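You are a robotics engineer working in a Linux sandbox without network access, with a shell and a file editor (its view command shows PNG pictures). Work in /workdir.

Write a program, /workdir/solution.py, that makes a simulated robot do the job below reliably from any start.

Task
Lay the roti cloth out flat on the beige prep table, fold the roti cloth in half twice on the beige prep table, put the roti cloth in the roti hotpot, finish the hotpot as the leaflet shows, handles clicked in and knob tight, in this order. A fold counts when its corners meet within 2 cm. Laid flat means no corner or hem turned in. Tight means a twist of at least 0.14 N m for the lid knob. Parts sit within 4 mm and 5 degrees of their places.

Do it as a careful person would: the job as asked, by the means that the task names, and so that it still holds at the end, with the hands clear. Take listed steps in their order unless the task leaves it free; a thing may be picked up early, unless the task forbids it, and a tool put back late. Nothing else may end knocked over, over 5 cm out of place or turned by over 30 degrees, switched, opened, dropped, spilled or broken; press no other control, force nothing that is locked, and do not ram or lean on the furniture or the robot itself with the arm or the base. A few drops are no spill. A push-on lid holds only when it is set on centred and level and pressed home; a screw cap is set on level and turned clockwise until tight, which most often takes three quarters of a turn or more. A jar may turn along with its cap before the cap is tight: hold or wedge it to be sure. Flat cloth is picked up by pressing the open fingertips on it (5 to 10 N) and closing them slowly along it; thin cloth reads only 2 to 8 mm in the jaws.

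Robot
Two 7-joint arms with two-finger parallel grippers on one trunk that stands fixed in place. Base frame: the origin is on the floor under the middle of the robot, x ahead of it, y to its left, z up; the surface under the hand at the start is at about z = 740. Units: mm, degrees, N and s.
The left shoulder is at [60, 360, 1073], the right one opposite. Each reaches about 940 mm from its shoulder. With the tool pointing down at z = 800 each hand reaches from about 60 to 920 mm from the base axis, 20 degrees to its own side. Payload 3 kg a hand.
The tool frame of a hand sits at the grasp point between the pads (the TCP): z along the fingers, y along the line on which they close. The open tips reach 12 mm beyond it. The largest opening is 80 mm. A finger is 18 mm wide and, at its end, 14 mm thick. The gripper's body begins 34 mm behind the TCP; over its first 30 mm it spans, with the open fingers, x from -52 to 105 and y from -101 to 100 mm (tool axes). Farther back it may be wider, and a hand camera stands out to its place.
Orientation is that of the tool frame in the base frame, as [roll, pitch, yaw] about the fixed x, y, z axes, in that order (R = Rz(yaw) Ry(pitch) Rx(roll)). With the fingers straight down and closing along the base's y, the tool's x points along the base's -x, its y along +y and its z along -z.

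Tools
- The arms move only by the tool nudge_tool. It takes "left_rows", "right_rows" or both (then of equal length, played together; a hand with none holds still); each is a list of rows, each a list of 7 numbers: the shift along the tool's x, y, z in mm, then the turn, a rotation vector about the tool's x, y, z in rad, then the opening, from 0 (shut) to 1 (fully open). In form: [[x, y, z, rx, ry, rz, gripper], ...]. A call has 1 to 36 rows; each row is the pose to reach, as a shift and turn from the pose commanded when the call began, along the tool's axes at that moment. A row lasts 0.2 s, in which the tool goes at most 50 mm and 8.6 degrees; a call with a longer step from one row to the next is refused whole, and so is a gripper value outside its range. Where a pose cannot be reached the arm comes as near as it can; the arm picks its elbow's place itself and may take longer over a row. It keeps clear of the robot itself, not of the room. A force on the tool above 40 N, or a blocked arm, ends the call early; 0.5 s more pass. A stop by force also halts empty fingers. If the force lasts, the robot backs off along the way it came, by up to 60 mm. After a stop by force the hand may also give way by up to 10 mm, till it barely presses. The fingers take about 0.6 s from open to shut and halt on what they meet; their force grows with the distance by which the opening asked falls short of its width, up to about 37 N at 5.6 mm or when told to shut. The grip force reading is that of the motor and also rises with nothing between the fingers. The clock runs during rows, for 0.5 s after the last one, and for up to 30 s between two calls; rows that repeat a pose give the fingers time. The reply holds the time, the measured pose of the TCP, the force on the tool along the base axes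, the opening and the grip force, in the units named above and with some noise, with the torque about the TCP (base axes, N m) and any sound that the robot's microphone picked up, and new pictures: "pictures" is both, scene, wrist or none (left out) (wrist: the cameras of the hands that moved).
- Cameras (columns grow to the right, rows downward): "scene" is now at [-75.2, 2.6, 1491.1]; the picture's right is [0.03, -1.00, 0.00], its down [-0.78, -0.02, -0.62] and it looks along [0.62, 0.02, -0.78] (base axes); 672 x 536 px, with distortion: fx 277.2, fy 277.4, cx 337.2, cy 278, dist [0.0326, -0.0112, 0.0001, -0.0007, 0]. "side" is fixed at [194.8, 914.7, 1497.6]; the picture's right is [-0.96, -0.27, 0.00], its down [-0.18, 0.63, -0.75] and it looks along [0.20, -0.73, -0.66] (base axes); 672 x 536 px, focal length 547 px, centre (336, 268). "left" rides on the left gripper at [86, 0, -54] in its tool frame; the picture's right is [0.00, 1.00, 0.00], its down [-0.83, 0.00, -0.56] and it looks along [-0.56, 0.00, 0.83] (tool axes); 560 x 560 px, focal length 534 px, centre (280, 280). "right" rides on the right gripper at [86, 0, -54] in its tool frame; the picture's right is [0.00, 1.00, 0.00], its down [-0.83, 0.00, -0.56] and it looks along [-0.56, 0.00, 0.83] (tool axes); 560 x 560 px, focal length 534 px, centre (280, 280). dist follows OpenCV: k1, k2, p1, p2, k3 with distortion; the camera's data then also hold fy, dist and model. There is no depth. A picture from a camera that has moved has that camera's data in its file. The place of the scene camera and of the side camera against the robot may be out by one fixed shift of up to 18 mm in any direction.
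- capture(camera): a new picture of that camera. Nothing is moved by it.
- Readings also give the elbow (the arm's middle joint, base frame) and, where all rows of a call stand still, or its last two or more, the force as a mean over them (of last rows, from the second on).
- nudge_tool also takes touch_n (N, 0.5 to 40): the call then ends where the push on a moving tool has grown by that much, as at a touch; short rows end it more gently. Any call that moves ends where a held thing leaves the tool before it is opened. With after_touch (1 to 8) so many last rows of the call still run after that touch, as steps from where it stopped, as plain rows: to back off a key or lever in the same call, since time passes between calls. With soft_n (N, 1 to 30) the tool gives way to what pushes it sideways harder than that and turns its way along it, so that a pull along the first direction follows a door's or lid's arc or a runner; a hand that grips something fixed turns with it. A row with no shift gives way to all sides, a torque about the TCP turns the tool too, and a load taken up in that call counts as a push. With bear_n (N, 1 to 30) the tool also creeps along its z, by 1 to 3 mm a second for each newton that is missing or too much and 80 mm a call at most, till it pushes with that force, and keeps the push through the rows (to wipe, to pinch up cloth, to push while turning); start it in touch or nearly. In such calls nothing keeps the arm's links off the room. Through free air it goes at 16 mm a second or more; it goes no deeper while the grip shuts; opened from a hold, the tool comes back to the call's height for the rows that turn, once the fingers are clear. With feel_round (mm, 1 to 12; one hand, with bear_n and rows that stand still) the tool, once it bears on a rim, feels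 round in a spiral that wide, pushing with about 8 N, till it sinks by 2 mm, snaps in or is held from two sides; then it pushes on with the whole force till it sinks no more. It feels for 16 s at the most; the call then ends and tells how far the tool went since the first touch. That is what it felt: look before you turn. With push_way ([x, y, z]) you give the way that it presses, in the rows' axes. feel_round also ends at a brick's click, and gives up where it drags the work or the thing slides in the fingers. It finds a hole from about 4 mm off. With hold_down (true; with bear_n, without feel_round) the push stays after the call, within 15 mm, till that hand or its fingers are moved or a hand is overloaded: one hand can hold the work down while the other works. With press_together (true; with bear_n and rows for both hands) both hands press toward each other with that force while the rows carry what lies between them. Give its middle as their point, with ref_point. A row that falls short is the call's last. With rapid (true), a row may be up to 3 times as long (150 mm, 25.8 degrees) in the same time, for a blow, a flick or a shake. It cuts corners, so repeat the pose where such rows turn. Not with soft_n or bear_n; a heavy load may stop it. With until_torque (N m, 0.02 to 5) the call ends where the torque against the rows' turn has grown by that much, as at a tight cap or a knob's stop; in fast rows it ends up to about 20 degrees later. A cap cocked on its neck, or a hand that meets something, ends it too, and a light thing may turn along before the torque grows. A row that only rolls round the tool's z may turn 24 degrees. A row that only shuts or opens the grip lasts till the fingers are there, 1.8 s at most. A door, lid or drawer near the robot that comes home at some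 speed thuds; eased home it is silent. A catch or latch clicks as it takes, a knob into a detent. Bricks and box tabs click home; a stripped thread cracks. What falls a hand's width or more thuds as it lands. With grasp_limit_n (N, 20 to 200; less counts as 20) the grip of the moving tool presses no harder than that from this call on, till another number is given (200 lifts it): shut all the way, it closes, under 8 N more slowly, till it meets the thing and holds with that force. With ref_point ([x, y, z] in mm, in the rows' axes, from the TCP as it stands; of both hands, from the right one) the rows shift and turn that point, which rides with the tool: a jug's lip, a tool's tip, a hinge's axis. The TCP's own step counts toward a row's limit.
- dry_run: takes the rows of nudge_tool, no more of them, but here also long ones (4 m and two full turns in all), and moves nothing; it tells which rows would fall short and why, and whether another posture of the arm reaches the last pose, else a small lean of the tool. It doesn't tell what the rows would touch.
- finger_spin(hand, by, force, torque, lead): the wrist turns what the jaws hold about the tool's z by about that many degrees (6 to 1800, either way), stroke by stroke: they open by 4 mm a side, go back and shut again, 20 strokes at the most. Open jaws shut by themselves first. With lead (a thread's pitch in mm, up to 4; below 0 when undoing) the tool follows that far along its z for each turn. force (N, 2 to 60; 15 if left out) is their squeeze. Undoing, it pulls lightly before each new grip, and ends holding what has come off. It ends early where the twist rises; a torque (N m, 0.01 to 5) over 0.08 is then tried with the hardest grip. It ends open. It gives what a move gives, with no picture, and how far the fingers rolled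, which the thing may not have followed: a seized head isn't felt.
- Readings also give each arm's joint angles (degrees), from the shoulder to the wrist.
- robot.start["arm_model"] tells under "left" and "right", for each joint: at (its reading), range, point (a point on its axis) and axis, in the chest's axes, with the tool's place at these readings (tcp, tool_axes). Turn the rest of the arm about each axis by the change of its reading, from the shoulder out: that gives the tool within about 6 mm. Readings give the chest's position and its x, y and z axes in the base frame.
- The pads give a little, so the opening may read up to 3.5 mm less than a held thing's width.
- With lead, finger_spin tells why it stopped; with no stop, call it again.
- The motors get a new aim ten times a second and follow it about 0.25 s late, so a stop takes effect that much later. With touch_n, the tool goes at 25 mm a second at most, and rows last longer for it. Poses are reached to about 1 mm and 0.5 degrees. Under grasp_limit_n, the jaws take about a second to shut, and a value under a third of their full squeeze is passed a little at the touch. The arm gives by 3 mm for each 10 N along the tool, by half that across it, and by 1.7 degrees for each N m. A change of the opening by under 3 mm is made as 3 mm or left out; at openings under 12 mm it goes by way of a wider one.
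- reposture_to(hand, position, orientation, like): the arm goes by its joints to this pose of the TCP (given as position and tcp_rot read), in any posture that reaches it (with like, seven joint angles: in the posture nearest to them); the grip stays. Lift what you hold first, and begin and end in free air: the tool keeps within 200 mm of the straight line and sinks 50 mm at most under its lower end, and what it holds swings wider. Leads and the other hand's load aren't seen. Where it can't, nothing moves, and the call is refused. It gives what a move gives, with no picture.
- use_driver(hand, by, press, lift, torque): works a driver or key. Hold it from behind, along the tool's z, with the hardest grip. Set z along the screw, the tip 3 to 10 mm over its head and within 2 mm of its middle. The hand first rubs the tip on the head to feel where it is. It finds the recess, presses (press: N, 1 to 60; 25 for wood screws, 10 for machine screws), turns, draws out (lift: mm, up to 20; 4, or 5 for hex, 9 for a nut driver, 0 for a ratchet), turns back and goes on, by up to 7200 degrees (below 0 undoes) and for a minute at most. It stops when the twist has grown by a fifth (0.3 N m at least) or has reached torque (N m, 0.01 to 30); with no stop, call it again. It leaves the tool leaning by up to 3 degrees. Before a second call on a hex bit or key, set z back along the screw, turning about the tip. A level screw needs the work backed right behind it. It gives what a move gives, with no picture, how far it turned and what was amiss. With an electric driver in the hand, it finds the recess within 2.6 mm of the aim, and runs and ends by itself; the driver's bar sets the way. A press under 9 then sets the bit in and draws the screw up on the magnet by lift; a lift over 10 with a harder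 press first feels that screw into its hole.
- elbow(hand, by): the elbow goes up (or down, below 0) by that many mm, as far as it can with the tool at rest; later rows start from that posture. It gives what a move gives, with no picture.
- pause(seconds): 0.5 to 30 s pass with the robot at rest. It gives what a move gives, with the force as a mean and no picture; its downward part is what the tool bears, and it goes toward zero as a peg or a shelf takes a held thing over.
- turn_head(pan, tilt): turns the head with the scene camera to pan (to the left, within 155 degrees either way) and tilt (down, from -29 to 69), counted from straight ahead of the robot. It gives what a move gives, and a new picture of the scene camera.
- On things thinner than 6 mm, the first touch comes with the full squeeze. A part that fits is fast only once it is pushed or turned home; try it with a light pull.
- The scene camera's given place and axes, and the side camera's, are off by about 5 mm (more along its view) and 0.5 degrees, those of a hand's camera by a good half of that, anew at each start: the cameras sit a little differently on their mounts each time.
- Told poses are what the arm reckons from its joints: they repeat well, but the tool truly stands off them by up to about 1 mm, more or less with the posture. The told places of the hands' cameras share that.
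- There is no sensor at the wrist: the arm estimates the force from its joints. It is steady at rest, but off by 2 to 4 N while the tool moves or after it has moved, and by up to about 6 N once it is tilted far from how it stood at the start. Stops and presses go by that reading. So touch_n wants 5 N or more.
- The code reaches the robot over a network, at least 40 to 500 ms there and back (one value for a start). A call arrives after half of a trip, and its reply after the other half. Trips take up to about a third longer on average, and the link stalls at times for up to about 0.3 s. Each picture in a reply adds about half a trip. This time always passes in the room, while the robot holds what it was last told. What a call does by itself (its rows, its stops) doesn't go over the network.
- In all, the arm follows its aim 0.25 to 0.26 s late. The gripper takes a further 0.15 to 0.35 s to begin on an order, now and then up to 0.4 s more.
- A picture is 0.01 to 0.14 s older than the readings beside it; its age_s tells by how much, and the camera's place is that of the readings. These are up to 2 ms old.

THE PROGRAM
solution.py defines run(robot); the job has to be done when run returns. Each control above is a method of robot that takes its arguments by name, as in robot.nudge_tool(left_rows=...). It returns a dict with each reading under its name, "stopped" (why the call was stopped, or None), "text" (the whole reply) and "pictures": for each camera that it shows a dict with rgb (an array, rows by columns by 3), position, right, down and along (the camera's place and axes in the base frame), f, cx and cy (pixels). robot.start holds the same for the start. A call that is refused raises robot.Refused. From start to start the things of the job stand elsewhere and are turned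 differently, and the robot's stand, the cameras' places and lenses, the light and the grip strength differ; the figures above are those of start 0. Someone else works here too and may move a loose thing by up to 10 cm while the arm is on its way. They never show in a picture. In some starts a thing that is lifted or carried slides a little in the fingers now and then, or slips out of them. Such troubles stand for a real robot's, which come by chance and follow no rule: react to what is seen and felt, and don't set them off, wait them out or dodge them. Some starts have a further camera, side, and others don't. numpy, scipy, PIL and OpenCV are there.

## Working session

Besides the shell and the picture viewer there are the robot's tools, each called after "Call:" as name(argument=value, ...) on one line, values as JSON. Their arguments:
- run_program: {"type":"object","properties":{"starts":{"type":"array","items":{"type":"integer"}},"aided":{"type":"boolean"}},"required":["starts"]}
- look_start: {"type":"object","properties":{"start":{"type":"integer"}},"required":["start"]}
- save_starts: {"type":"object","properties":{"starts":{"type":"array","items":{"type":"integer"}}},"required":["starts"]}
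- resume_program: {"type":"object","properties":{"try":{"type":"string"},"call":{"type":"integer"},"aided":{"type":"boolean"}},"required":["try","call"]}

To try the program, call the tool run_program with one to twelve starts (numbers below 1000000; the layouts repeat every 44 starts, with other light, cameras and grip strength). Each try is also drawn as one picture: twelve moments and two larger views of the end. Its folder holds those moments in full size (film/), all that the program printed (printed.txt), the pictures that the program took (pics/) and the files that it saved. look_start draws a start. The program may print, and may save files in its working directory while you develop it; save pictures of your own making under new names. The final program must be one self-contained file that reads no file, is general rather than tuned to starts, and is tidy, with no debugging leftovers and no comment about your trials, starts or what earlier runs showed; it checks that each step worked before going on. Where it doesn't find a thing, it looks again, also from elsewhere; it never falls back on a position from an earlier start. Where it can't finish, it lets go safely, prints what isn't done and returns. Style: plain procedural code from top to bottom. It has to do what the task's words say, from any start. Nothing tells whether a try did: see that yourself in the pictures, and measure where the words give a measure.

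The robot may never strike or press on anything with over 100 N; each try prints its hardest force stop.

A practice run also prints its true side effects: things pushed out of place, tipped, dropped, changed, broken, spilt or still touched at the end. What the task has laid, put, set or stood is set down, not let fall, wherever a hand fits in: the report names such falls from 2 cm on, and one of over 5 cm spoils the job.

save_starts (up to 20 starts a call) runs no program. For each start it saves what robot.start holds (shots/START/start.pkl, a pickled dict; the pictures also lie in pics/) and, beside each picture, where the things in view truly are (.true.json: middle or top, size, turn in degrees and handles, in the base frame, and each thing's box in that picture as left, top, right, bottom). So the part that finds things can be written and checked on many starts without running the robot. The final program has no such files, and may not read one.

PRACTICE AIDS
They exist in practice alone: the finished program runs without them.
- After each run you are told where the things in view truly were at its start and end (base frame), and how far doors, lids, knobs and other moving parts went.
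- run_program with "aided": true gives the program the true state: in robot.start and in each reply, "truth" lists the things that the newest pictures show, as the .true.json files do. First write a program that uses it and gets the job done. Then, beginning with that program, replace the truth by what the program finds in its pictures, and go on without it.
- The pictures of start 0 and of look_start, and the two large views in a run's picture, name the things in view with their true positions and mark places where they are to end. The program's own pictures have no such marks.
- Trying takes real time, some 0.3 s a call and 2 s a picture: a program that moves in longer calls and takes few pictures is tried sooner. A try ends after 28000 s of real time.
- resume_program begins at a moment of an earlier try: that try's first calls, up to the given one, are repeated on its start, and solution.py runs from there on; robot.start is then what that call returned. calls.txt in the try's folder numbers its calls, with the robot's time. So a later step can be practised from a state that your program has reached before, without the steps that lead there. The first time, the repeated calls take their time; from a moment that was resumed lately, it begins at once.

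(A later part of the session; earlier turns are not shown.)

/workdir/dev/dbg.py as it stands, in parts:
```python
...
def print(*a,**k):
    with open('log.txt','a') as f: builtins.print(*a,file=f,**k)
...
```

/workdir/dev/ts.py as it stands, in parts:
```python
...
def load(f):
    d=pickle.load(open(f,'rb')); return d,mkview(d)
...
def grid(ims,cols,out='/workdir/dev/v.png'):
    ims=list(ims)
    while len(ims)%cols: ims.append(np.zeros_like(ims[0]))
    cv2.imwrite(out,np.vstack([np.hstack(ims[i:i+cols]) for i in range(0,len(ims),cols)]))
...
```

```bash
cd /workdir; cat dev/lib1.py dev/dbg.py dev/mk.sh dev/show.sh
```

```text
import numpy as np
import cv2
from scipy.spatial.transform import Rotation

TABLE = 740.0
TIP = 12.0
SHOULDER = {"left": np.array([60.0, 360.0, 1073.0]), "right": np.array([60.0, -360.0, 1073.0])}
YAW_MIDDLE = {"left": -45.0, "right": 45.0}
CAMERA_AT = np.array([86.0, 0.0, -54.0])
CAMERA_ALONG = np.array([-0.5616, 0.0, 0.8274])
FLIP = np.diag([-1.0, 1.0, -1.0])
now = {}
grip = {}
world = {}

def unit(v):
    v = np.asarray(v, float)
    return v / max(np.linalg.norm(v), 1e-9)
def heading(v):
    return float(np.degrees(np.arctan2(v[1], v[0])))
def toward(angle):
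    return np.array([np.cos(np.radians(angle)), np.sin(np.radians(angle))])
def wrap(angle, period=360.0):
    return (angle + period / 2) % period - period / 2
def axes(pose):
    return Rotation.from_euler("ZYX", pose[3:6], degrees=True).as_matrix() @ FLIP
def wrist_yaw(hand, place, yaw):
    middle = heading(np.asarray(place[:2]) - SHOULDER[hand][:2]) + YAW_MIDDLE[hand]
    return middle + wrap(yaw - middle)
def make_pose(hand, place, z, yaw, tilt=0.0, roll=0.0):
    return np.array([place[0], place[1], z, wrist_yaw(hand, place, yaw), tilt, roll])
def tip_pose(hand, place, height, yaw, tilt=0.0, roll=0.0):
    pose = make_pose(hand, place, TABLE + height + 7 * abs(np.sin(np.radians(tilt))), yaw, tilt, roll)
    pose[:3] -= TIP * axes(pose)[:, 2]
    return pose
def camera_pose(hand, target, distance, yaw, tilt):
    pose = make_pose(hand, target, target[2], yaw, tilt)
    pose[:3] -= axes(pose) @ (CAMERA_AT + distance * CAMERA_ALONG)
    pose[3] = wrist_yaw(hand, pose, yaw)
    return pose
def pose_of(hand):
    matrix = Rotation.from_euler("xyz", now[hand + "_tcp_rot"], degrees=True).as_matrix()
    place = now[hand + "_position"]
    return make_pose(hand, place, place[2], *Rotation.from_matrix(matrix @ FLIP).as_euler("ZYX", degrees=True))
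def shifted(pose, x=0.0, y=0.0, z=0.0):
    return pose + np.array([x, y, z, 0, 0, 0])
def at_height(pose, z):
    return shifted(pose, z=z - pose[2])
def note(reply):
    now.update(reply)
    return reply
def move(robot, paths, step=45.0, hold=0, gaps=None, **options):
    paths = {hand: np.vstack([pose_of(hand), path]) for hand, path in paths.items()}
    legs = np.max([np.maximum(np.linalg.norm(np.diff(p[:, :3], axis=0), axis=1) / step,
                              np.linalg.norm(np.diff(p[:, 3:], axis=0), axis=1) / 7.5) for p in paths.values()], axis=0)
    marks = np.concatenate([[0], np.cumsum(np.ceil(legs + 1e-6))])
    ticks = np.arange(1, marks[-1] + 1)
    if legs[-1] > 1:
        ticks = np.insert(ticks, len(ticks) - 1, marks[-1] - 0.25)
    ticks = np.concatenate([ticks, np.full(hold, marks[-1])])
    for hand, gap in (gaps or {}).items():
        grip[hand] = gap / 80.0
    tracks = {hand: np.array([np.interp(ticks, marks, column) for column in path.T]).T for hand, path in paths.items()}
    base = {hand: path[0] for hand, path in paths.items()}
    for first in range(0, len(ticks), 36):
        rows = {}
        for hand, track in tracks.items():
            frame = axes(base[hand])
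            rows[hand + "_rows"] = [(frame.T @ (p[:3] - base[hand][:3])).tolist()
                                    + Rotation.from_matrix(frame.T @ axes(p)).as_rotvec().tolist() + [grip[hand]]
                                    for p in track[first:first + 36]]
            base[hand] = track[first:first + 36][-1]
        if note(robot.nudge_tool(**rows, **options))["stopped"]:
            print('stopped:', now['stopped'])
            return False
    for hand in paths:
        e = np.linalg.norm(pose_of(hand)[:3] - paths[hand][-1][:3])
        if e > 4: print(hand, 'off by', round(e, 1), pose_of(hand).round(1).tolist(), paths[hand][-1].round(1).tolist(), [l for l in now['text'].split('\n') if 'reach' in l])
    return True
def nudge(robot, hand, rows, **options):
    grip[hand] = float(rows[-1][6])
    return note(robot.nudge_tool(**{hand + "_rows": np.asarray(rows, float).tolist()}, **options))
def still(gap, count=1):
    return [[0, 0, 0, 0, 0, 0, gap / 80.0]] * count
import pickle, builtins
def print(*a,**k):
    with open('log.txt','a') as f: builtins.print(*a,file=f,**k)
def begin(robot):
    note(robot.start)
    for h in ('left','right'): grip[h]=0. if now[h+'_finger_gap']<12 else min(1.,now[h+'_finger_gap']/80)
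    world['n']=0
def snap(robot,c,name=None):
    r=note(robot.capture(camera=c)); p=r['pictures'][c]
    world['n']+=1
    pickle.dump({'pic':p,'truth':r.get('truth'),'last':{k:v for k,v in now.items() if k not in('pictures','text','truth')}},open(f'{world["n"]:02d}_{name or c}.pkl','wb'))
    return p
def truth(name,key='centre'):
    return [t for t in now['truth'] if t['name']==name and key in t]
def st(h,tag=''):
    print(f"{tag} t={now['time_s']} {h[0]} {pose_of(h).round(1).tolist()} F={now[h+'_ft_force']} gap={now[h+'_finger_gap']} gf={now[h+'_grasp_force']}")
def cl(tag=''):
    t=truth('roti cloth')
    if t: t=t[0]; print(tag,'cloth',np.array(t['own_corners']).astype(int).tolist(),'top',t['top_z'],'open',t['lies_open'])
    return t
def pinch(robot,h,xy,yaw,tilt=0,gap=30,n=8,bear=7):
    p=tip_pose(h,xy,5,yaw,tilt)
    move(robot,{h:[at_height(p,max(min(pose_of(h)[2],900),800)),p]},gaps={h:gap})
    t=now['time_s']
    kw={'push_way':(axes(p).T@[0,0,-1.]).tolist()} if tilt else {}
    nudge(robot,h,still(gap,2)+[still(gap*(1-(k+1)/n))[0] for k in range(n)]+still(0,2),bear_n=bear,**kw)
    st(h,f'pinched {now["time_s"]-t:.1f}s')
def over(robot,h,c,name,dist=450,yaw=0,tilt=30):
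    move(robot,{h:[at_height(pose_of(h),max(pose_of(h)[2],830)),camera_pose(h,[c[0],c[1],740],dist,yaw,tilt)]},gaps={h:80}); snap(robot,h,name); return cl(name)
def unpinch(robot,hands,gap=50,n=6,bear=5):
    rows={h+'_rows':still(0,2)+[still(gap*(k+1)/n)[0] for k in range(n)]+still(gap,2) for h in hands}
    for h in hands: grip[h]=gap/80
    t=now['time_s']
    if len(hands)==1:
        kw={'push_way':(axes(pose_of(hands[0])).T@[0,0,-1.]).tolist()}
    else: kw={}
    note(robot.nudge_tool(**rows,bear_n=bear,**kw))
    for h in hands: st(h,f'unpinched {now["time_s"]-t:.1f}s {now["stopped"]}')
def path(*ws): return {h:[w[h] for w in ws] for h in ws[0]}
def rel(h,base,poses,gaps):
    F=axes(base)
    return [(F.T@(p[:3]-base[:3])).tolist()+Rotation.from_matrix(F.T@axes(p)).as_rotvec().tolist()+[min(1.,g/80)] for p,g in zip(poses,gaps)]
def down(h): return (axes(pose_of(h)).T@[0,0,-1.]).tolist()
def slide(robot,h,a,b,yaw,gap=80,bear=5,step=15,tilt=0):
    p=tip_pose(h,a,4,yaw,tilt)
    move(robot,{h:[at_height(pose_of(h),max(pose_of(h)[2],800)),at_height(p,800),p]},gaps={h:gap})
    t=now['time_s']; p=pose_of(h); d=np.array(b)-a; n=int(np.ceil(np.linalg.norm(d)/step))
    ps=[p]*2+[shifted(p,*(d*(k+1)/n)) for k in range(n)]+[shifted(p,*d)]
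    nudge(robot,h,rel(h,p,ps,[gap]*len(ps)),bear_n=bear,push_way=down(h))
    st(h,f'slid {now["time_s"]-t:.1f}s {now["stopped"]}')
def look(robot,name,c=None,h='left'):
    c=c if c is not None else truth('roti cloth')[0]['centre']
    move(robot,{h:[at_height(pose_of(h),max(pose_of(h)[2],800)),camera_pose(h,[c[0],c[1],740],430,-90,20)]}); snap(robot,h,name); return cl(name)
def pinch2(robot,h,xy,yaw,tilt=0,gap=40,n=8,bear=7,h0=3):
    p=tip_pose(h,xy,h0,yaw,tilt)
    move(robot,{h:[at_height(pose_of(h),max(pose_of(h)[2],790)),at_height(p,790),p]},gaps={h:gap})
    t=now['time_s']; p=pose_of(h)
    gaps=[gap]*3+[gap*(1-(k+1)/n) for k in range(n)]+[0]
    rows=np.array(rel(h,p,[p]*len(gaps),gaps)); rows[3:3+n,0]+=0.15*(np.arange(n)%2*2-1)
    nudge(robot,h,rows,bear_n=bear,push_way=down(h))
    st(h,f'pinched {now["time_s"]-t:.1f}s')
    return now[h+'_finger_gap']
def unpinch2(robot,h,gap=50,n=8,bear=6):
    t=now['time_s']; p=pose_of(h)
    gaps=[0]*3+[12+(gap-12)*k/(n-1) for k in range(n)]+[gap]
    rows=np.array(rel(h,p,[p]*len(gaps),gaps)); rows[3:3+n,0]+=0.15*(np.arange(n)%2*2-1)
    nudge(robot,h,rows,bear_n=bear,push_way=down(h))
    st(h,f'unpinched {now["time_s"]-t:.1f}s')
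def stretch_of(h,pose):
    q=pose[:3]-207*axes(pose)[:,2]-SHOULDER[h]; z=axes(pose)[:,2]; along=q@z
    return np.hypot(np.linalg.norm(q-along*z)-88,along)
def leaning(h,xy,height,yaw,least=0):
    for lean in range(int(least),60,3):
        a=np.radians(heading(SHOULDER[h][:2]-xy[:2])-yaw)
        p=tip_pose(h,xy,height,yaw,lean*np.cos(a),-lean*np.sin(a))
        if stretch_of(h,p)<700: break
    return p
def pinch3(robot,h,xy,yaw,tilt=0,gap=44,n=8,bear=9):
    for k in range(3):
        if pinch2(robot,h,xy,yaw,tilt,gap+8*k,n+2*k,bear)>0.8: return True
        move(robot,{h:[shifted(pose_of(h),z=20)]})
    return False
def ryaw(xy,want=270): return min(want,heading(np.array(xy[:2])-SHOULDER['right'][:2])+202)
def unpinch3(robot,outs,gap=44,n=8,bear=5,slide=22):
    t=now['time_s']; rows={}
    for h,out in outs.items():
        p=pose_of(h); d=toward(out)*slide
        gaps=[0]*2+[12+(gap-12)*k/(n-1) for k in range(n)]+[gap]
        ps=[p]*2+[shifted(p,*(d*(k+1)/n)) for k in range(n)]+[shifted(p,*d)]
        rows[h+'_rows']=rel(h,p,ps,gaps); grip[h]=gap/80
    note(robot.nudge_tool(**rows,bear_n=bear))
    for h in outs: st(h,f'unpinched {now["time_s"]-t:.1f}s {now["stopped"]}')
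def pinchboth(robot,poses,gap=40,n=8,bear=8):
    move(robot,{h:[at_height(p,800),shifted(p,z=8)] for h,p in poses.items()},gaps={h:gap for h in poses})
    move(robot,{h:[p] for h,p in poses.items()})
    t=now['time_s']; R={}
    for h in poses:
        p=pose_of(h); gaps=[gap]*3+[gap*(1-(k+1)/n) for k in range(n)]+[0]*3
        rows=np.array(rel(h,p,[p]*len(gaps),gaps)); rows[3:3+n,0]+=0.15*(np.arange(n)%2*2-1); R[h+'_rows']=rows.tolist(); grip[h]=0
    note(robot.nudge_tool(**R,bear_n=bear))
    for h in poses: st(h,f'pinched {now["time_s"]-t:.1f}s')
def settle(robot,h):
    p=pose_of(h); az=heading(p[:2]-SHOULDER[h][:2]); s=-1 if h=='left' else 1
    j=now[h+'_joint angles']; t=now['time_s']
    try: note(robot.reposture_to(hand=h,position=now[h+'_position'],orientation=now[h+'_tcp_rot'],like=[s*az,0,0,120,0,60,s*(az-p[3])]))
    except robot.Refused as e: print('refused',e)
    print('settle',j,now[h+'_joint angles'],round(now['time_s']-t,1),(pose_of(h)-p).round(1),now[h+'_finger_gap'])
def slide2(robot,h,a,b,yaw,gap=80,bear=5,step=15):
    p=tip_pose(h,a,4,yaw,0)
    move(robot,{h:[at_height(pose_of(h),max(pose_of(h)[2],790)),at_height(p,790),p]},gaps={h:gap})
    t=now['time_s']; p=pose_of(h); d=np.array(b)-a; n=int(np.ceil(np.linalg.norm(d)/step))
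    ps=[p]*6+[shifted(p,*(d*(k+1)/n)) for k in range(n)]+[shifted(p,*d)]
    nudge(robot,h,rel(h,p,ps,[gap]*len(ps)),bear_n=bear,push_way=down(h))
    st(h,f'slid {now["time_s"]-t:.1f}s {now["stopped"]}')
def lp(h,x,y,z,lean):
    pose=make_pose(h,[x,y],TABLE+z,0,0,-lean); pose[:3]-=TIP*axes(pose)[:,2]; return pose
cd /workdir; cat dev/lib1.py dev/dbg.py dev/$1.py > solution.py; echo "def run(robot): $2" >> solution.py
cd /workdir; rm -f dev/v.png; date; d=$(ls -d runs/*/ | tail -1); echo $d; cat $d/log.txt; tail -n 3 $d/calls.txt
```

```bash
cd /workdir; cat dev/e35.py dev/e25.py dev/a3.py dev/a2.py dev/a1.py
```

```text
def scoop(robot,h,x,yl,lean=58):
    c,s=np.cos(np.radians(lean)),np.sin(np.radians(lean))
    at=lambda y,z,g: lp(h,x,yl+y-g/2*c,z+g/2*s,lean)
    move(robot,{h:[lp(h,x,yl+30,90,20),at(55,-36,80),at(5,-36,80)]},gaps={h:80}); st(h)
    snap(robot,h,'open')
    p=pose_of(h); W=[(5,-26,80),(5,-16,72),(5,-8,60),(4,-3,48),(4,0,36),(3,1,24),(3,2,12),(3,3,0),(3,3,0),(3,3,0)]
    nudge(robot,h,rel(h,p,[at(*w) for w in W],[w[2] for w in W])); st(h)
    snap(robot,h,'shut'); cl()
def trial(robot,over=22,lean=58,top=0.8,endlean=-27,side=48,side2=55,drop=18):
    begin(robot); h='left'
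    move(robot,{h:[make_pose(h,[470,480],830,-90)]}); snap(robot,h,'a')
    K=np.array(truth('roti cloth')[0]['own_corners']); yl=720
    end=(K[2,1]+K[3,1])/2; xm=468
    slide2(robot,h,[xm,end-55],[xm,yl+over-55],-90,gap=80,bear=5)
    move(robot,{h:[shifted(pose_of(h),z=60)]}); K=np.array(look(robot,'slid',[xm,yl-100])['own_corners']); settle(robot,h)
    y0=(K[0,1]+K[1,1])/2; x=(K[2,0]+K[3,0])/2-side; x1=(K[0,0]+K[1,0])/2-side
    scoop(robot,h,x,yl,lean)
    depth=y0+275-(yl+3); yf=y0+137.5; r=137.5-depth; print(depth,yf,r)
    P=[lp(h,x+(x1-x)*a/180,yf+r*np.cos(np.radians(a)),max(top*r*np.sin(np.radians(a)),0)+12*a/180,np.interp(a,[0,30,130,180],[lean,lean,endlean,endlean])) for a in range(15,181,15)]
    move(robot,{h:P},step=25); st(h); snap(robot,h,'end'); cl()
    move(robot,{h:[pose_of(h)]},hold=3,gaps={h:20})
    move(robot,{h:[shifted(pose_of(h),y=-35,z=8),shifted(pose_of(h),y=-50,z=60)]},step=15)
    K=np.array(look(robot,'done',[x,y0+60])['own_corners']); settle(robot,h)
    m=K[:,:2].mean(0)+[-67,65]; x=m[0]
    p=tip_pose(h,m,6,-90,0)
    move(robot,{h:[at_height(p,790),p]},gaps={h:80}); p=pose_of(h); n=26
    ps=[p]*6+[p+np.array([0,0,0,180.,0,0])*(k+1)/n for k in range(n)]; ps+=ps[-1:]
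    nudge(robot,h,rel(h,p,ps,[80]*len(ps)),bear_n=7); st(h,'turned')
    move(robot,{h:[shifted(pose_of(h),z=40)]}); K=np.array(look(robot,'turned',[x,530])['own_corners']); e=K[:,1].mean(); xk=K[:,0].mean()
    slide2(robot,h,[x,e-55],[x,yl+over+2-55],-90,gap=80,bear=6)
    move(robot,{h:[shifted(pose_of(h),z=60)]}); look(robot,'slid',[x,yl-60]); x=xk+side2; settle(robot,h)
    scoop(robot,h,x,yl,lean)
    move(robot,{h:[lp(h,x,yl-10,50,lean),lp(h,x,yl-60,130,20),tip_pose(h,[470,600],200,0)]},step=20,hold=2); st(h); cl()
    snap(robot,h,'hang'); snap(robot,'side','hang')
    c=np.array([547-68+side2,-19.]); d=np.array([0,1.])
    move(robot,{h:[tip_pose(h,c-68*d,215,0)]},step=30,hold=3); cl()
    move(robot,{h:[tip_pose(h,c-68*d,130,0),tip_pose(h,c-38*d,108,0),tip_pose(h,c+17*d,60,0),tip_pose(h,c+42*d,12+drop,0)]},step=15,hold=2); st(h); snap(robot,h,'down'); cl()
    move(robot,{h:[pose_of(h)]},hold=3,gaps={h:44})
    move(robot,{h:[shifted(pose_of(h),z=90)]},step=15)
    look(robot,'done',c); snap(robot,'side','done')
def run(robot):
    begin(robot)
    c=truth('roti cloth')[0]; K=np.array(c['own_corners'])[:,:2]; print(K)
    move(robot,{'left':[make_pose('left',[500,500],850,-90)],'right':[make_pose('right',[480,100],900,92)]})
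    d=unit(K[2]-K[1]); u=np.array([d[1],-d[0]]); a=heading(d)
    A=K[1]-137.5*u+20*d; B=K[2]-137.5*u-20*d; print(A,B,a)
    pinchboth(robot,{'right':tip_pose('right',A,3,a,0),'left':tip_pose('left',B,3,a-180,0)},gap=50,n=10)
    snap(robot,'right','pinched');snap(robot,'left','pinched'); c=cl()
    span=np.linalg.norm(A-B)+1
    def both(x,h,y=250): return {'right':leaning('right',np.array([x,y]),h,90,0),'left':tip_pose('left',[x,y+span],h,-90,0)}
    move(robot,path({h:shifted(pose_of(h),z=30) for h in ('left','right')},both(520,150),both(600,165)),step=25,hold=4); st('left'); st('right')
    snap(robot,'side','hang');cl('hang')
    move(robot,path(both(600,125),both(550,100),both(460,25),both(420,10)),step=20); st('left'); st('right')
    snap(robot,'left','down');c=cl('down')
    move(robot,path(both(420,8)),gaps={'left':50,'right':50},hold=3)
    move(robot,{h:[shifted(pose_of(h),z=60)] for h in ('left','right')})
    move(robot,{'right':[at_height(pose_of('right'),900),make_pose('right',[400,-200],1000,90,0)]})
    c=look(robot,'laid',[480,360])
def tx(): print('   >>',' | '.join(l for l in now['text'].split('\n') if not l.startswith(('left_','right_','time_s','chest','head','right joints'))))
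def roll(robot,h,by,step,gap,hold=2,**kw):
    n=int(np.ceil(abs(by)/step))
    rows=[[0,0,0,0,0,np.radians(by*(k+1)/n),gap/80] for k in range(n)]+[[0,0,0,0,0,np.radians(by),gap/80]]*hold
    t=now['time_s']; nudge(robot,h,rows,**kw); print(f'roll {by} {now["time_s"]-t:.1f}s T={now[h+"_torque"]} yaw={pose_of(h)[3]:.1f} F={now[h+"_ft_force"]}'); 
    if 'heard' in now['text'] or now['stopped']: tx()
def run(robot):
    begin(robot); h='right'; st(h); print(now['right_torque'],now['right_joint angles'])
    def kn(): 
        snap(robot,h); print([(t['name'],t['centre'],t['yaw']) for t in now['truth'] if t['name'] in('lid knob','hotpot lid','roti hotpot') and 'centre' in t])
    for k in range(14):
        roll(robot,h,10,4,0,hold=8); kn()
    move(robot,{h:[at_height(pose_of(h),950)]},gaps={h:60})
def tx(): print('   >>',' | '.join(l for l in now['text'].split('\n') if not l.startswith(('left_','right_','time_s','chest','head'))))
def roll(robot,h,by,step,gap,**kw):
    n=int(np.ceil(abs(by)/step))
    rows=[[0,0,0,0,0,np.radians(by*(k+1)/n),gap/80] for k in range(n)]+[[0,0,0,0,0,np.radians(by),gap/80]]*2
    t=now['time_s']; nudge(robot,h,rows,**kw); st(h,f'roll {by} {now["time_s"]-t:.1f}s T={now[h+"_torque"]} j7={now[h+"_joint angles"][6]}'); tx()
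def run(robot):
    begin(robot); h='right'; st(h); print(now['right_torque'],now['right_joint angles'])
    def kn(): 
        snap(robot,h); print([(t['name'],t['centre'],t['yaw']) for t in now['truth'] if t['name'] in('lid knob','hotpot lid','roti hotpot') and 'centre' in t])
    nudge(robot,h,still(50,2)); roll(robot,h,-220,23,50)
    for k in range(3):
        nudge(robot,h,still(0,1)); roll(robot,h,320,23,0,bear_n=15,until_torque=0.15); kn()
        nudge(robot,h,still(50,1)); roll(robot,h,-320,23,50)
    nudge(robot,h,still(0,1))
    for k in range(14):
        roll(robot,h,15,4,0,bear_n=15); kn()
        if abs(now['right_torque'][2])>0.6: break
    move(robot,{h:[at_height(pose_of(h),950)]},gaps={h:60})
def tx(): print('   >>',' | '.join(l for l in now['text'].split('\n') if not l.startswith(('left_','right_','time_s','chest','head'))))
def run(robot):
    begin(robot)
    T=now['truth']
    pot=[t for t in T if t['name']=='roti hotpot' and 'centre' in t][0]; P=np.array(pot['centre'][:2])
    hs=truth('hotpot handle'); lid=truth('hotpot lid')[0]; knob=truth('lid knob')[0]
    move(robot,{'left':[make_pose('left',[450,450],1000,-45)]})
    h='right'
    for k,hd in enumerate(hs):
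        a=pot['yaw']+90+180*k
        S=P+149*toward(a)
        y0=hd['yaw']%180
        p=make_pose(h,hd['centre'],802,y0)
        move(robot,{h:[at_height(pose_of(h),max(900,pose_of(h)[2])),at_height(p,880),at_height(p,830)]},gaps={h:40})
        snap(robot,h,'pregrasp')
        move(robot,{h:[p]})
        nudge(robot,h,still(0,2)); st(h,'gripped')
        move(robot,{h:[at_height(p,880)]},step=20); st(h,'lifted')
        y1=y0+wrap(a+90-y0,180)
        q=make_pose(h,S,853,y1)
        move(robot,{h:[at_height(q,890),q]}); snap(robot,h,'overslot'); print(truth('hotpot handle'))
        t=now['time_s']
        nudge(robot,h,still(0,10),bear_n=25,feel_round=3); st(h,f'felt {now["time_s"]-t:.1f}'); tx()
        snap(robot,h,'in'); print(truth('hotpot handle'),truth('roti hotpot'))
        nudge(robot,h,[[0,0,-z,0,0,0,0] for z in (2,4,6,8,10,10,10)]); st(h,'pulled'); tx()
        nudge(robot,h,[[0,0,z,0,0,0,0] for z in (3,3)]); st(h,'back')
        nudge(robot,h,still(35,2)); 
        move(robot,{h:[at_height(pose_of(h),900)]})
    p=make_pose(h,lid['centre'],779.5,0)
    move(robot,{h:[at_height(p,900),at_height(p,800)]},gaps={h:25}); snap(robot,h,'prelid')
    move(robot,{h:[p]},step=8); st(h,'at lid')
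    nudge(robot,h,still(0,3)); st(h,'gripped')
    move(robot,{h:[at_height(p,810)]},step=8,hold=3); st(h,'lifted'); snap(robot,h,'lidup'); print(truth('hotpot lid'))
    q=make_pose(h,P,860,0)
    move(robot,{h:[at_height(p,895),at_height(q,895),q]},step=25,hold=3); st(h,'over'); snap(robot,h,'lidover'); print(truth('hotpot lid'))
    t=now['time_s']
    nudge(robot,h,still(0,10),bear_n=10,feel_round=4); st(h,f'felt {now["time_s"]-t:.1f}'); tx()
    nudge(robot,h,still(25,2)); 
    move(robot,{h:[at_height(pose_of(h),920)]}); snap(robot,h,'lidon'); print(truth('hotpot lid')); L=truth('hotpot lid')[0]
    p=make_pose(h,knob['centre'],768,knob['yaw']%180-90)
    move(robot,{h:[at_height(p,920),at_height(p,800),p]},gaps={h:60})
    nudge(robot,h,still(0,2)); st(h,'gripped')
    q=make_pose(h,L['centre'],L['foot_top_z'][1]+24+5,0)
    move(robot,{h:[at_height(p,900),at_height(q,900),q]}); st(h,'over'); snap(robot,h,'knobover'); print(truth('lid knob'))
    t=now['time_s']
    nudge(robot,h,still(0,10),bear_n=8,feel_round=3); st(h,f'felt {now["time_s"]-t:.1f}'); tx()
    snap(robot,h,'knobon'); print(truth('lid knob'))
    for k in range(2):
        t=now['time_s']
        note(robot.finger_spin(hand=h,by=1200,force=20,torque=0.22,lead=1.0)); st(h,f'spun {now["time_s"]-t:.1f}'); tx()
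        snap(robot,h,'spun'); print(truth('lid knob'),truth('hotpot lid'))
    move(robot,{h:[at_height(pose_of(h),950)]},gaps={h:60})
    snap(robot,'scene')
```

```bash
cd /workdir; cat dev/mont.py; python3 - <<'E'
import pickle,json
d=pickle.load(open('runs/007_start3/03_tray.pkl','rb'))
for t in d['truth']: print(t)
print({k:v for k,v in d['pic'].items() if k!='rgb'})
E
cat > dev/t2.py <<'E'
exec(open('/workdir/dev/ts.py').read().split("if __name__")[0])
ims=[]
for n in ('04_pot','03_tray','02_lid'):
  for f in sorted(glob.glob(f'runs/007_start*/{n}.pkl'))[:5]:
    d,v=load(f); ims.append(cv2.resize(v['rgb'][...,::-1],(380,380),interpolation=cv2.INTER_AREA))
grid(ims,5)
E
python3 dev/t2.py
```

```text
import sys,cv2,numpy as np,pickle,os
def load(f):
    if f.endswith('.pkl'): return pickle.load(open(f,'rb'))['pic']['rgb'][:,:,::-1].copy()
    return cv2.imread(f)
def mont(fs,out,cols=3,size=560):
    ims=[]
    for f in fs:
        im=load(f); s=size/max(im.shape[:2]); im=cv2.resize(im,None,fx=s,fy=s,interpolation=cv2.INTER_AREA if s<1 else cv2.INTER_CUBIC)
        c=np.zeros((size,size,3),np.uint8); c[:im.shape[0],:im.shape[1]]=im
        cv2.putText(c,os.path.basename(f)[:-4],(4,14),0,0.5,(0,255,255),1); ims.append(c)
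    while len(ims)%cols: ims.append(np.zeros_like(ims[0]))
    cv2.imwrite(out,np.vstack([np.hstack(ims[i:i+cols]) for i in range(0,len(ims),cols)]))
if __name__=='__main__':
    mont(sys.argv[3:],'/workdir/dev/v.png',int(sys.argv[1]),int(sys.argv[2]))
{'name': 'roti cloth', 'centre': [624.0, 142.0, 755.0], 'corners': [[539.0, 134.0, 745.0], [713.0, 84.0, 741.0], [758.0, 170.0, 747.0], [531.0, 206.0, 744.0]], 'top_z': 785.0, 'own_corners': [[542.0, 174.0, 741.0], [634.0, 204.0, 741.0], [758.0, 170.0, 747.0], [700.0, 97.0, 756.0]], 'lies_open': 0.26}
{'name': 'beige prep table', 'top': [795.0, -130.0, 740.0], 'size': [1580.0, 780.0], 'yaw': -90.0}
{'name': 'roti hotpot', 'top': [611.0, -30.0, 752.0], 'size': [176.0, 176.0], 'yaw': -100.0}
{'name': 'roti hotpot', 'centre': [611.0, -30.0, 775.0], 'size': [264.0, 320.0, 70.0], 'yaw': -100.0, 'tilt': 0, 'foot_top_z': [740.0, 810.0]}
{'name': 'hotpot lid', 'centre': [685.0, -647.0, 758.0], 'size': [264.0, 264.0, 36.0], 'yaw': -152.0, 'tilt': 0, 'foot_top_z': [740.0, 776.0]}
{'name': 'lid knob', 'centre': [508.0, -288.0, 758.0], 'size': [36.0, 36.0, 29.0], 'yaw': -99.0, 'tilt': 0, 'foot_top_z': [744.0, 773.0]}
{'name': 'hotpot handle', 'centre': [556.0, -296.0, 778.0], 'size': [68.0, 14.0, 62.0], 'yaw': -99.0, 'tilt': 0, 'foot_top_z': [747.0, 809.0]}
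{'name': 'hotpot handle', 'centre': [619.0, -306.0, 778.0], 'size': [68.0, 14.0, 62.0], 'yaw': -99.0, 'tilt': 0, 'foot_top_z': [747.0, 809.0]}
{'name': 'handle tray', 'centre': [568.0, -298.0, 750.0], 'size': [110.0, 190.0, 21.0], 'yaw': -99.0, 'tilt': 0, 'foot_top_z': [740.0, 761.0]}
{'position': array([ 546.9, -297.8, 1068.1]), 'right': array([ 0.002 ,  1.    , -0.0032]), 'down': array([ 0.9973, -0.0018,  0.0744]), 'along': array([ 0.0744, -0.0033, -0.9973]), 'f': 533.8, 'cx': 280.0, 'cy': 280.0, 'age_s': 0.082}
```

View /workdir/dev/v.png

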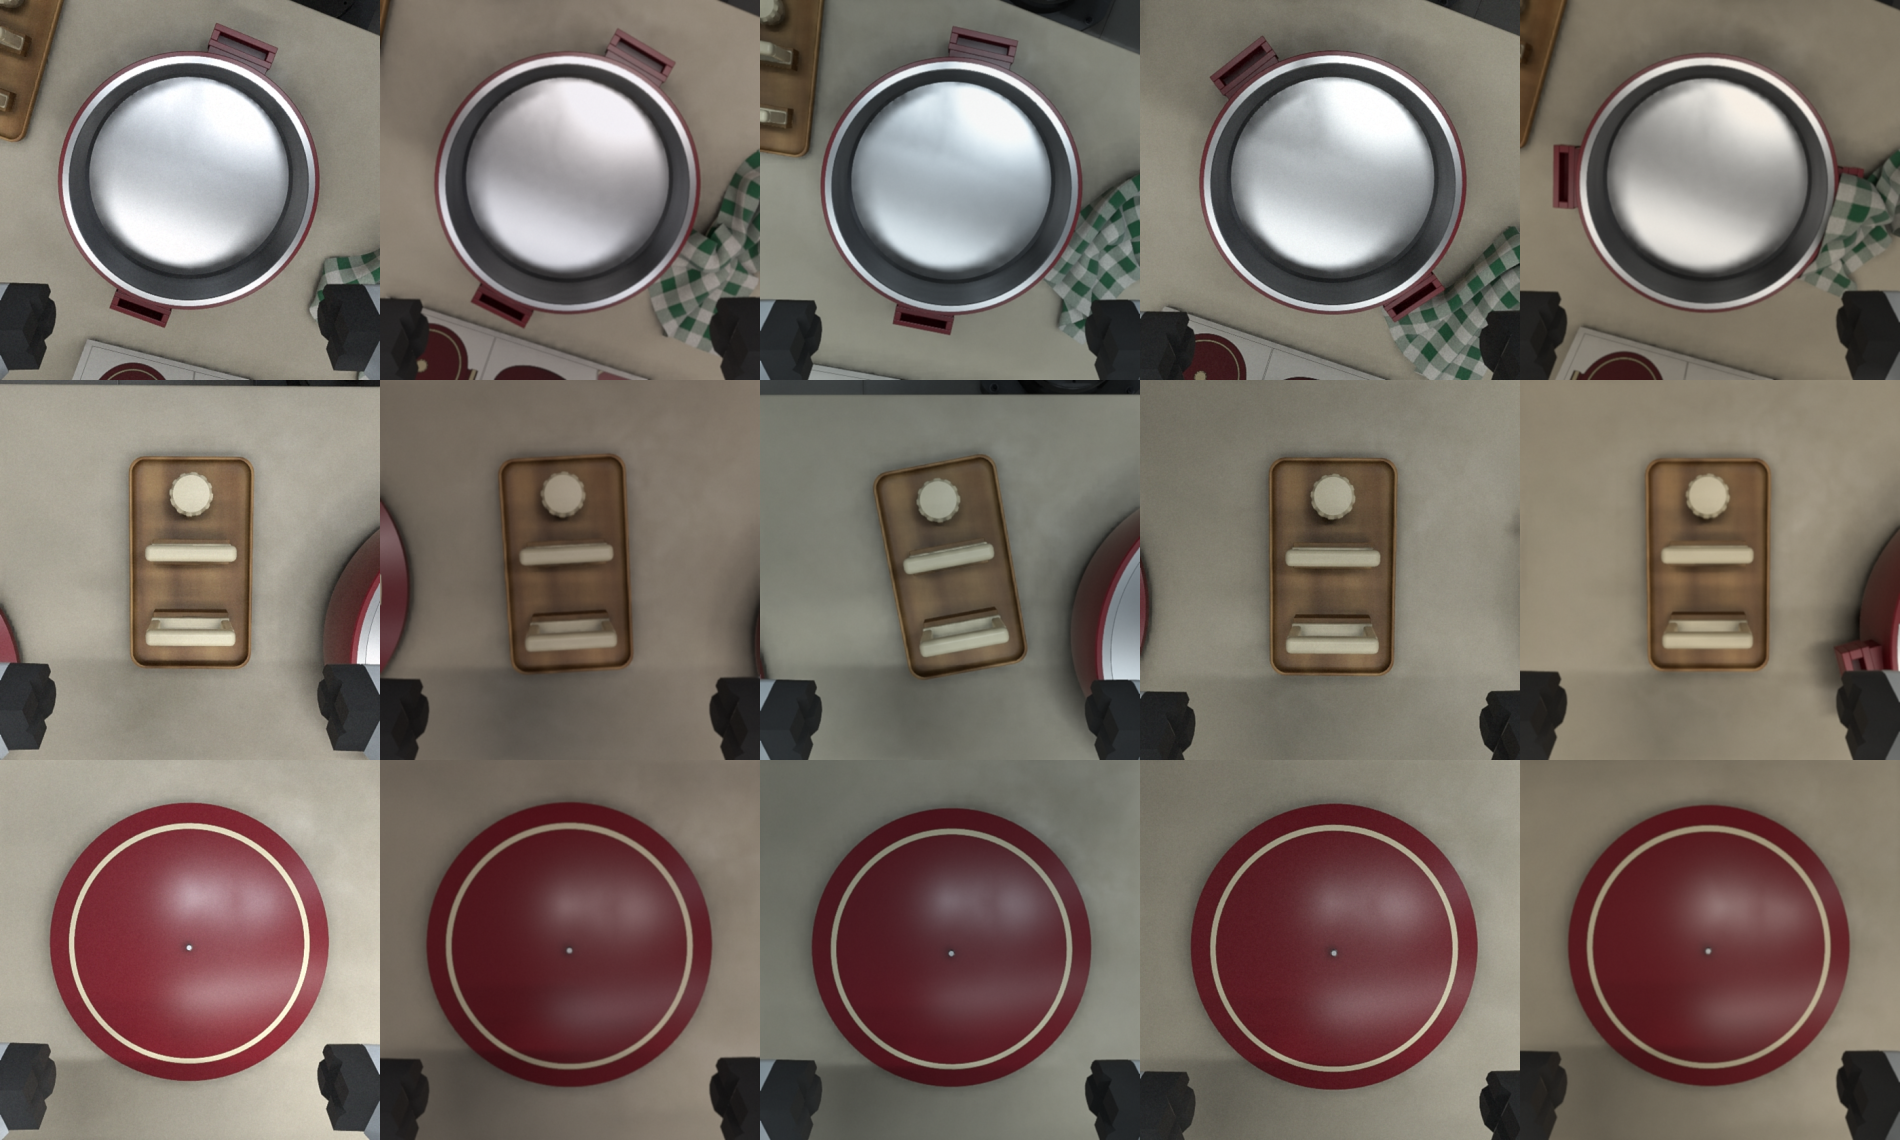

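View /workdir/start0/pics/000_scene.png

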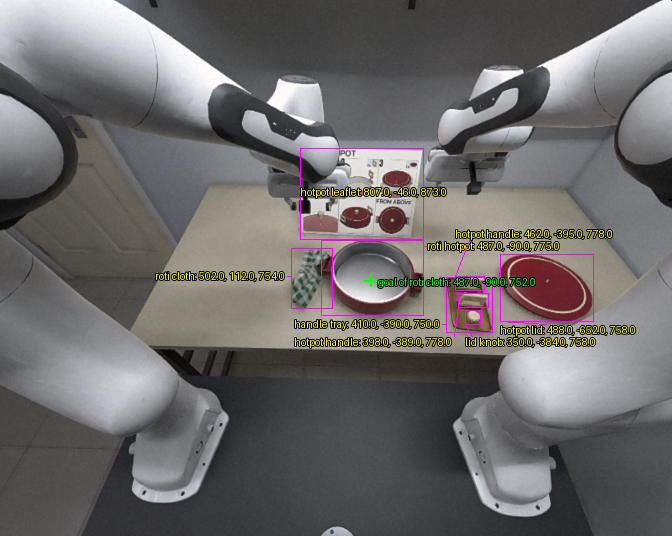

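```bash
cd /workdir; python3 - <<'E'
import json,glob,numpy as np
for s in range(40):
    T=[]
    for f in glob.glob(f'shots/{s}/pics/*.true.json'):
        j=json.load(open(f)); T+= j if isinstance(j,list) else j.get('things',[])
    g=lambda n,k:[t for t in T if t['name']==n and k in t]
    tb=g('beige prep table','top')[0]; p=g('roti hotpot','centre')[0]; l=g('hotpot leaflet','centre'); c=g('roti cloth','centre')[0]
    xf=tb['top'][0]-tb['size'][1]/2; yl=tb['top'][1]+tb['size'][0]/2
    px,py=p['centre'][:2]
    L=l[0] if l else None
    K=np.array(c['own_corners']).astype(int)
    print(s,int(xf),int(yl),'pot',int(px-xf),int(py),int((p['yaw']+90)%180),'leaf',L and (int(L['centre'][0]-xf),int(L['centre'][1]-py),int(L['yaw']),int(max(L['size'][:2]))),'R',int(np.hypot(xf+130-60,py+245+360)),'c2',K[2,0]-int(xf),K[2,1]-int(py))
E
```

```text
0 255 610 pot 232 -90 78 leaf (552, 44, -92, 420) R 608 c2 380 236
1 355 610 pot 217 -145 179 leaf (533, 165, -85, 420) R 626 c2 414 322
2 255 610 pot 243 -133 106 leaf (556, 127, -87, 420) R 573 c2 325 222
3 405 660 pot 206 -30 170 leaf None R 745 c2 353 200
4 255 610 pot 199 -100 1 leaf (548, 69, -76, 420) R 600 c2 316 217
5 255 660 pot 217 -30 124 leaf (549, 74, -90, 420) R 660 c2 420 295
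6 255 760 pot 231 68 10 leaf (554, 48, -83, 420) R 747 c2 385 225
7 355 710 pot 192 -14 84 leaf (498, 105, -98, 420) R 727 c2 351 353
8 255 710 pot 214 8 41 leaf (551, 75, -94, 420) R 693 c2 265 292
9 255 710 pot 177 -3 144 leaf (499, 57, -90, 420) R 684 c2 378 208
10 305 660 pot 235 -53 171 leaf None R 667 c2 382 264
11 405 660 pot 202 -68 8 leaf (547, 121, -81, 420) R 716 c2 342 230
12 305 660 pot 226 -64 154 leaf (554, 77, -94, 420) R 658 c2 310 297
13 355 710 pot 170 4 114 leaf (522, 87, -75, 420) R 742 c2 369 272
14 305 610 pot 226 -106 42 leaf None R 624 c2 302 221
15 255 610 pot 230 -134 168 leaf (556, 122, -98, 420) R 572 c2 342 291
16 405 710 pot 212 20 55 leaf None R 785 c2 421 264
17 255 560 pot 236 -150 97 leaf (532, 139, -86, 420) R 559 c2 394 180
18 255 760 pot 219 43 43 leaf (554, 86, -92, 420) R 724 c2 326 303
19 255 660 pot 179 -55 175 leaf (554, 129, -99, 420) R 638 c2 324 333
20 405 660 pot 215 -54 21 leaf (552, 99, -86, 420) R 727 c2 330 189
21 255 710 pot 212 -30 30 leaf (533, 142, -90, 420) R 660 c2 350 254
22 405 560 pot 226 -157 172 leaf None R 652 c2 300 252Traceback (most recent call last):
  File "<stdin>", line 7, in <module>
IndexError: list index out of range
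```

```bash
cd /workdir; grep -l dragged dev/e*.py; ls runs/017_start* runs/028_start7 | head -60; ls -d runs/0{08,09,10,11,12,13,14,15,16,17,18}_*; for n in 7 8 17; do echo "--- e$n"; cat dev/e$n.py; done; cat runs/028_start7/log.txt
```

```text
dev/e5.py
dev/e9.py
runs/017_start7:
01_pinched.pkl
02_dragged.pkl
calls.txt
film
film.png
log.txt
pics
printed.txt
solution.py

runs/028_start7:
01_pinched.pkl
02_pinched.pkl
03_hang.pkl
04_low.pkl
05_laid.pkl
06_slid.pkl
calls.txt
film
film.png
log.txt
pics
printed.txt
solution.py
runs/008_start5
runs/009_start8
runs/010_start8
runs/011_start0
runs/012_start8
runs/013_start8
runs/014_start8
runs/015_start5
runs/016_start5
runs/017_start7
runs/018_start7
--- e7
def dry(robot,h,poses):
    b=pose_of(h); F=axes(b)
    rows=[(F.T@(p[:3]-b[:3])).tolist()+Rotation.from_matrix(F.T@axes(p)).as_rotvec().tolist()+[1] for p in poses]
    return robot.dry_run(**{h+'_rows':rows})['text']
def run(robot):
    begin(robot)
    move(robot,{'left':[make_pose('left',[200,700],1100,60)]})
    move(robot,{'right':[make_pose('right',[450,100],900,235,0)]}); st('right'); print(now['right_joint angles'],now['right_elbow'])
    for z in (5,250):
      for tilt in (0,15,30):
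        ps=[tip_pose('right',SHOULDER['right'][:2]+toward(55)*r,z,235,tilt) for r in range(700,940,10)]
        t=dry(robot,'right',ps); print(z,tilt,t)
    move(robot,{'right':[tip_pose('right',SHOULDER['right'][:2]+toward(62)*780,100,235,25),tip_pose('right',SHOULDER['right'][:2]+toward(62)*900,100,235,25)]}); print(now['text'])
--- e8
def run(robot):
    begin(robot)
    move(robot,{'right':[make_pose('right',[480,-100],1000,200,0)]})
    pinch(robot,'left',np.array([675,265])+[-16,-33],0,gap=40,bear=9)
    snap(robot,'left','pinched')
    move(robot,{'left':[shifted(pose_of('left'),z=8),make_pose('left',[640,295],765,0),make_pose('left',[640,305],765,-80)]},step=20); st('left')
    snap(robot,'scene'); c=cl()
    C=np.array(c['own_corners'][3][:2])
    move(robot,{'right':[make_pose('right',C+[-15,32],850,222,0)]})
    snap(robot,'right')
    pinch(robot,'right',C+np.array([-15,34]),222,0,gap=40,bear=9)
    snap(robot,'right','pinched')
    u=unit([-1,.25]); v=unit([.25,1])
    S=np.array([300.,300]); 
    def both(s,h,span,tl=0): return {'right':tip_pose('right',S-u*s,h,250,tl),'left':tip_pose('left',S-u*s+v*span,h,-90,0)}
    def path(*ws): return {h:[w[h] for w in ws] for h in ('left','right')}
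    move(robot,{h:[shifted(pose_of(h),z=150)] for h in ('left','right')},step=30)
    move(robot,path(both(260,280,195,15),both(260,280,200,15)),step=30,hold=2); st('left'); st('right')
    snap(robot,'side','hang');cl('hang')
    move(robot,path(both(260,240,200,15),both(20,25,200,0),both(0,8,200,0)),step=25); st('left'); st('right')
    move(robot,path(both(0,8,200,0)),gaps={'left':30,'right':30},hold=2)
    move(robot,path(both(0,80,200,0)))
    move(robot,{'right':[make_pose('right',[400,-50],1000,200,0)]})
    over(robot,'left',S-u*110+v*100,'laid')
--- e17
def run(robot):
    begin(robot)
    c=truth('roti cloth')[0]
    move(robot,{'left':[make_pose('left',[590,560],850,-135)],'right':[make_pose('right',[520,150],900,135)]})
    A=np.array(c['own_corners'][1][:2])+[-28,28]
    pinch3(robot,'right',A,135,gap=38)
    snap(robot,'right','pinched'); c=cl()
    pinch3(robot,'left',np.array(c['own_corners'][2][:2])+[-28,-28],-135,gap=38)
    snap(robot,'left','pinched')
    def both(x,h,span=205,y=250): return {'right':leaning('right',np.array([x,y]),h,90,0),'left':tip_pose('left',[x,y+span],h,-90,0)}
    move(robot,path({h:shifted(pose_of(h),z=30) for h in ('left','right')},both(580,200,200),both(690,300,205)),step=35,hold=4); st('left'); st('right')
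    snap(robot,'side','hang');cl('hang')
    move(robot,path(both(690,260),both(600,215),both(460,50),both(410,20)),step=25); st('left'); st('right')
    snap(robot,'side','low');cl('low')
    move(robot,path(both(410,15)),gaps={'left':80,'right':80},hold=4)
    move(robot,path(both(410,70)))
    move(robot,{'right':[make_pose('right',[400,0],950,135,0)]})
    look(robot,'laid',[520,360])
pinched 5.1s t=204.5 r [572.1, 243.5, 752.8, 134.7, 0.1, -0.7] F=[0.9, -0.9, 8.6] gap=0.0 gf=29.1
right off by 6.3 [570.5, 242.6, 766.8, 134.7, 0.2, -0.5] [572.1, 243.5, 772.8, 134.7, 0.1, -0.7] []
pinched 8.6s t=215.2 r [571.8, 244.4, 752.5, 134.9, -0.2, 0.0] F=[-0.8, -1.5, 8.1] gap=3.1 gf=4.1
 cloth [[407, 205, 746], [595, 228, 765], [611, 471, 741], [395, 474, 742]] top 767.0 open 0.77
pinched 4.0s t=222.1 l [583.9, 442.5, 753.8, -135.4, 0.1, 0.1] F=[-0.4, -2.1, 8.7] gap=2.0 gf=38.1
left off by 4.9 [279.8, 440.7, 1047.7, -134.8, -0.1, -0.1] [280.0, 443.0, 1052.0, -135.0, 0.0, 0.0] []
right off by 4.4 [280.3, 245.1, 1047.6, 135.3, 0.1, 0.5] [280.0, 245.0, 1052.0, 135.0, -0.0, 0.0] []
 t=227.4 l [279.8, 440.7, 1047.7, -134.8, -0.1, -0.1] F=[1.0, -0.7, 1.1] gap=2.0 gf=37.9
 t=227.4 r [280.3, 245.1, 1047.6, 135.3, 0.1, 0.5] F=[1.1, -1.5, 0.9] gap=1.7 gf=38.6
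hang cloth [[258, 194, 856], [300, 228, 1002], [311, 471, 1040], [222, 452, 831]] top 1051.0 open 0.22
 t=232.1 l [545.1, 446.1, 757.9, -134.9, 0.0, -0.0] F=[-1.4, -1.0, 4.1] gap=2.0 gf=37.8
 t=232.1 r [544.9, 244.2, 758.6, 135.0, -0.2, 0.1] F=[-0.1, -0.7, 0.5] gap=1.7 gf=37.8
low cloth [[334, 201, 740], [583, 230, 741], [576, 477, 752], [318, 471, 746]] top 769.0 open 0.83
unpinched 3.1s None t=235.2 l [560.0, 462.4, 755.3, -135.0, -0.1, -0.1] F=[-1.2, -1.4, 2.8] gap=44.0 gf=0.1
unpinched 3.1s None t=235.2 r [560.4, 229.6, 752.8, 135.0, 0.0, -0.3] F=[0.4, 0.3, 3.7] gap=44.2 gf=0.0
laid cloth [[325, 199, 738], [592, 216, 742], [583, 479, 742], [316, 466, 726]] top 755.0 open 0.92
slid 3.1s None t=248.8 l [610.6, 344.2, 753.4, -0.4, -0.2, -0.0] F=[-2.7, -0.1, 5.6] gap=80.1 gf=0.1
slid cloth [[383, 200, 743], [649, 211, 742], [642, 484, 741], [373, 470, 752]] top 752.0 open 0.99
```

```bash
cd /workdir; python3 - <<'E'
import json,glob,numpy as np
for s in range(23,40):
    T=[]
    for f in glob.glob(f'shots/{s}/pics/*.true.json'):
        j=json.load(open(f)); T+= j if isinstance(j,list) else j.get('things',[])
    g=lambda n,k:[t for t in T if t['name']==n and k in t]
    try:
        tb=g('beige prep table','top')[0]; p=g('roti hotpot','centre')[0]
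    except: print(s,'?'); continue
    xf=tb['top'][0]-tb['size'][1]/2; yl=tb['top'][1]+tb['size'][0]/2
    px,py=p['centre'][:2]
    print(s,int(xf),int(yl),'pot',int(px-xf),int(py),int((p['yaw']+90)%180),'R',int(np.hypot(xf+130-60,py+245+360)),end=' | ')
E
```

```text
23 ?
24 355 610 pot 233 -93 58 R 665 | 25 255 660 pot 219 -60 148 R 634 | 26 355 660 pot 186 -89 174 R 668 | 27 305 660 pot 234 -95 10 R 633 | 28 305 710 pot 197 -6 104 R 706 | 29 305 560 pot 262 -166 179 R 577 | 30 305 710 pot 148 -4 148 R 708 | 31 255 610 pot 233 -104 98 R 597 | 32 405 660 pot 262 -51 4 R 729 | 33 ?
34 255 760 pot 230 61 43 R 741 | 35 305 610 pot 241 -131 166 R 604 | 36 355 610 pot 171 -117 28 R 647 | 37 355 610 pot 149 -86 149 R 670 | 38 305 710 pot 222 -1 152 R 710 | 39 305 660 pot 194 -34 67 R 683 | 
```

```bash
cd /workdir; cat dev/e9.py; tail -n 12 runs/017_start7/solution.py; cat runs/017_start7/log.txt; python3 dev/ts.py 4 260 .8 runs/017_start7/02_dragged.pkl $(ls runs/0{08,15,16,11,12,09}_*/*dragged*.pkl 2>/dev/null) $(ls runs/01[89]_*/*laid*.pkl runs/02[0-8]_*/*laid*.pkl 2>/dev/null) 
```

```text
def run(robot):
    begin(robot)
    C=np.array(truth('roti cloth')[0]['own_corners'][2][:2])
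    d=toward(-108)
    for k,(inset,gap,n,bear) in enumerate([(45,50,12,7)]):
        pinch(robot,'left',C+d*inset,-108,gap=gap,n=n,bear=bear)
        snap(robot,'left','pinched')
    move(robot,{'left':[shifted(pose_of('left'),z=10),make_pose('left',[660,400],765,-95),make_pose('left',[640,500],757,-95)]},step=20); st('left')
    move(robot,{'left':[pose_of('left')]},gaps={'left':50},hold=3)
    over(robot,'left',[600,400],'dragged')
def over(robot,h,c,name,dist=450,yaw=0,tilt=30):
    move(robot,{h:[at_height(pose_of(h),max(pose_of(h)[2],830)),camera_pose(h,[c[0],c[1],740],dist,yaw,tilt)]},gaps={h:80}); snap(robot,h,name); return cl(name)
def run(robot):
    begin(robot)
    C=np.array(truth('roti cloth')[0]['own_corners'][2][:2])
    d=toward(-108)
    for k,(inset,gap,n,bear) in enumerate([(45,50,12,7)]):
        pinch(robot,'left',C+d*inset,-108,gap=gap,n=n,bear=bear)
        snap(robot,'left','pinched')
    move(robot,{'left':[shifted(pose_of('left'),z=10),make_pose('left',[660,400],765,-95),make_pose('left',[640,500],757,-95)]},step=20); st('left')
    move(robot,{'left':[pose_of('left')]},gaps={'left':50},hold=3)
    over(robot,'left',[600,400],'dragged')
pinched 7.4s t=12.1 l [692.9, 295.9, 754.0, -108.1, 0.1, 0.1] F=[-0.7, -0.8, 7.5] gap=2.2 gf=38.0
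 t=15.8 l [638.5, 500.4, 754.3, -94.9, -0.1, 0.0] F=[0.6, -0.6, 0.8] gap=2.2 gf=38.1
dragged cloth [[512, 268, 741], [557, 405, 741], [627, 545, 750], [729, 400, 742]] top 777.0 open 0.41
```

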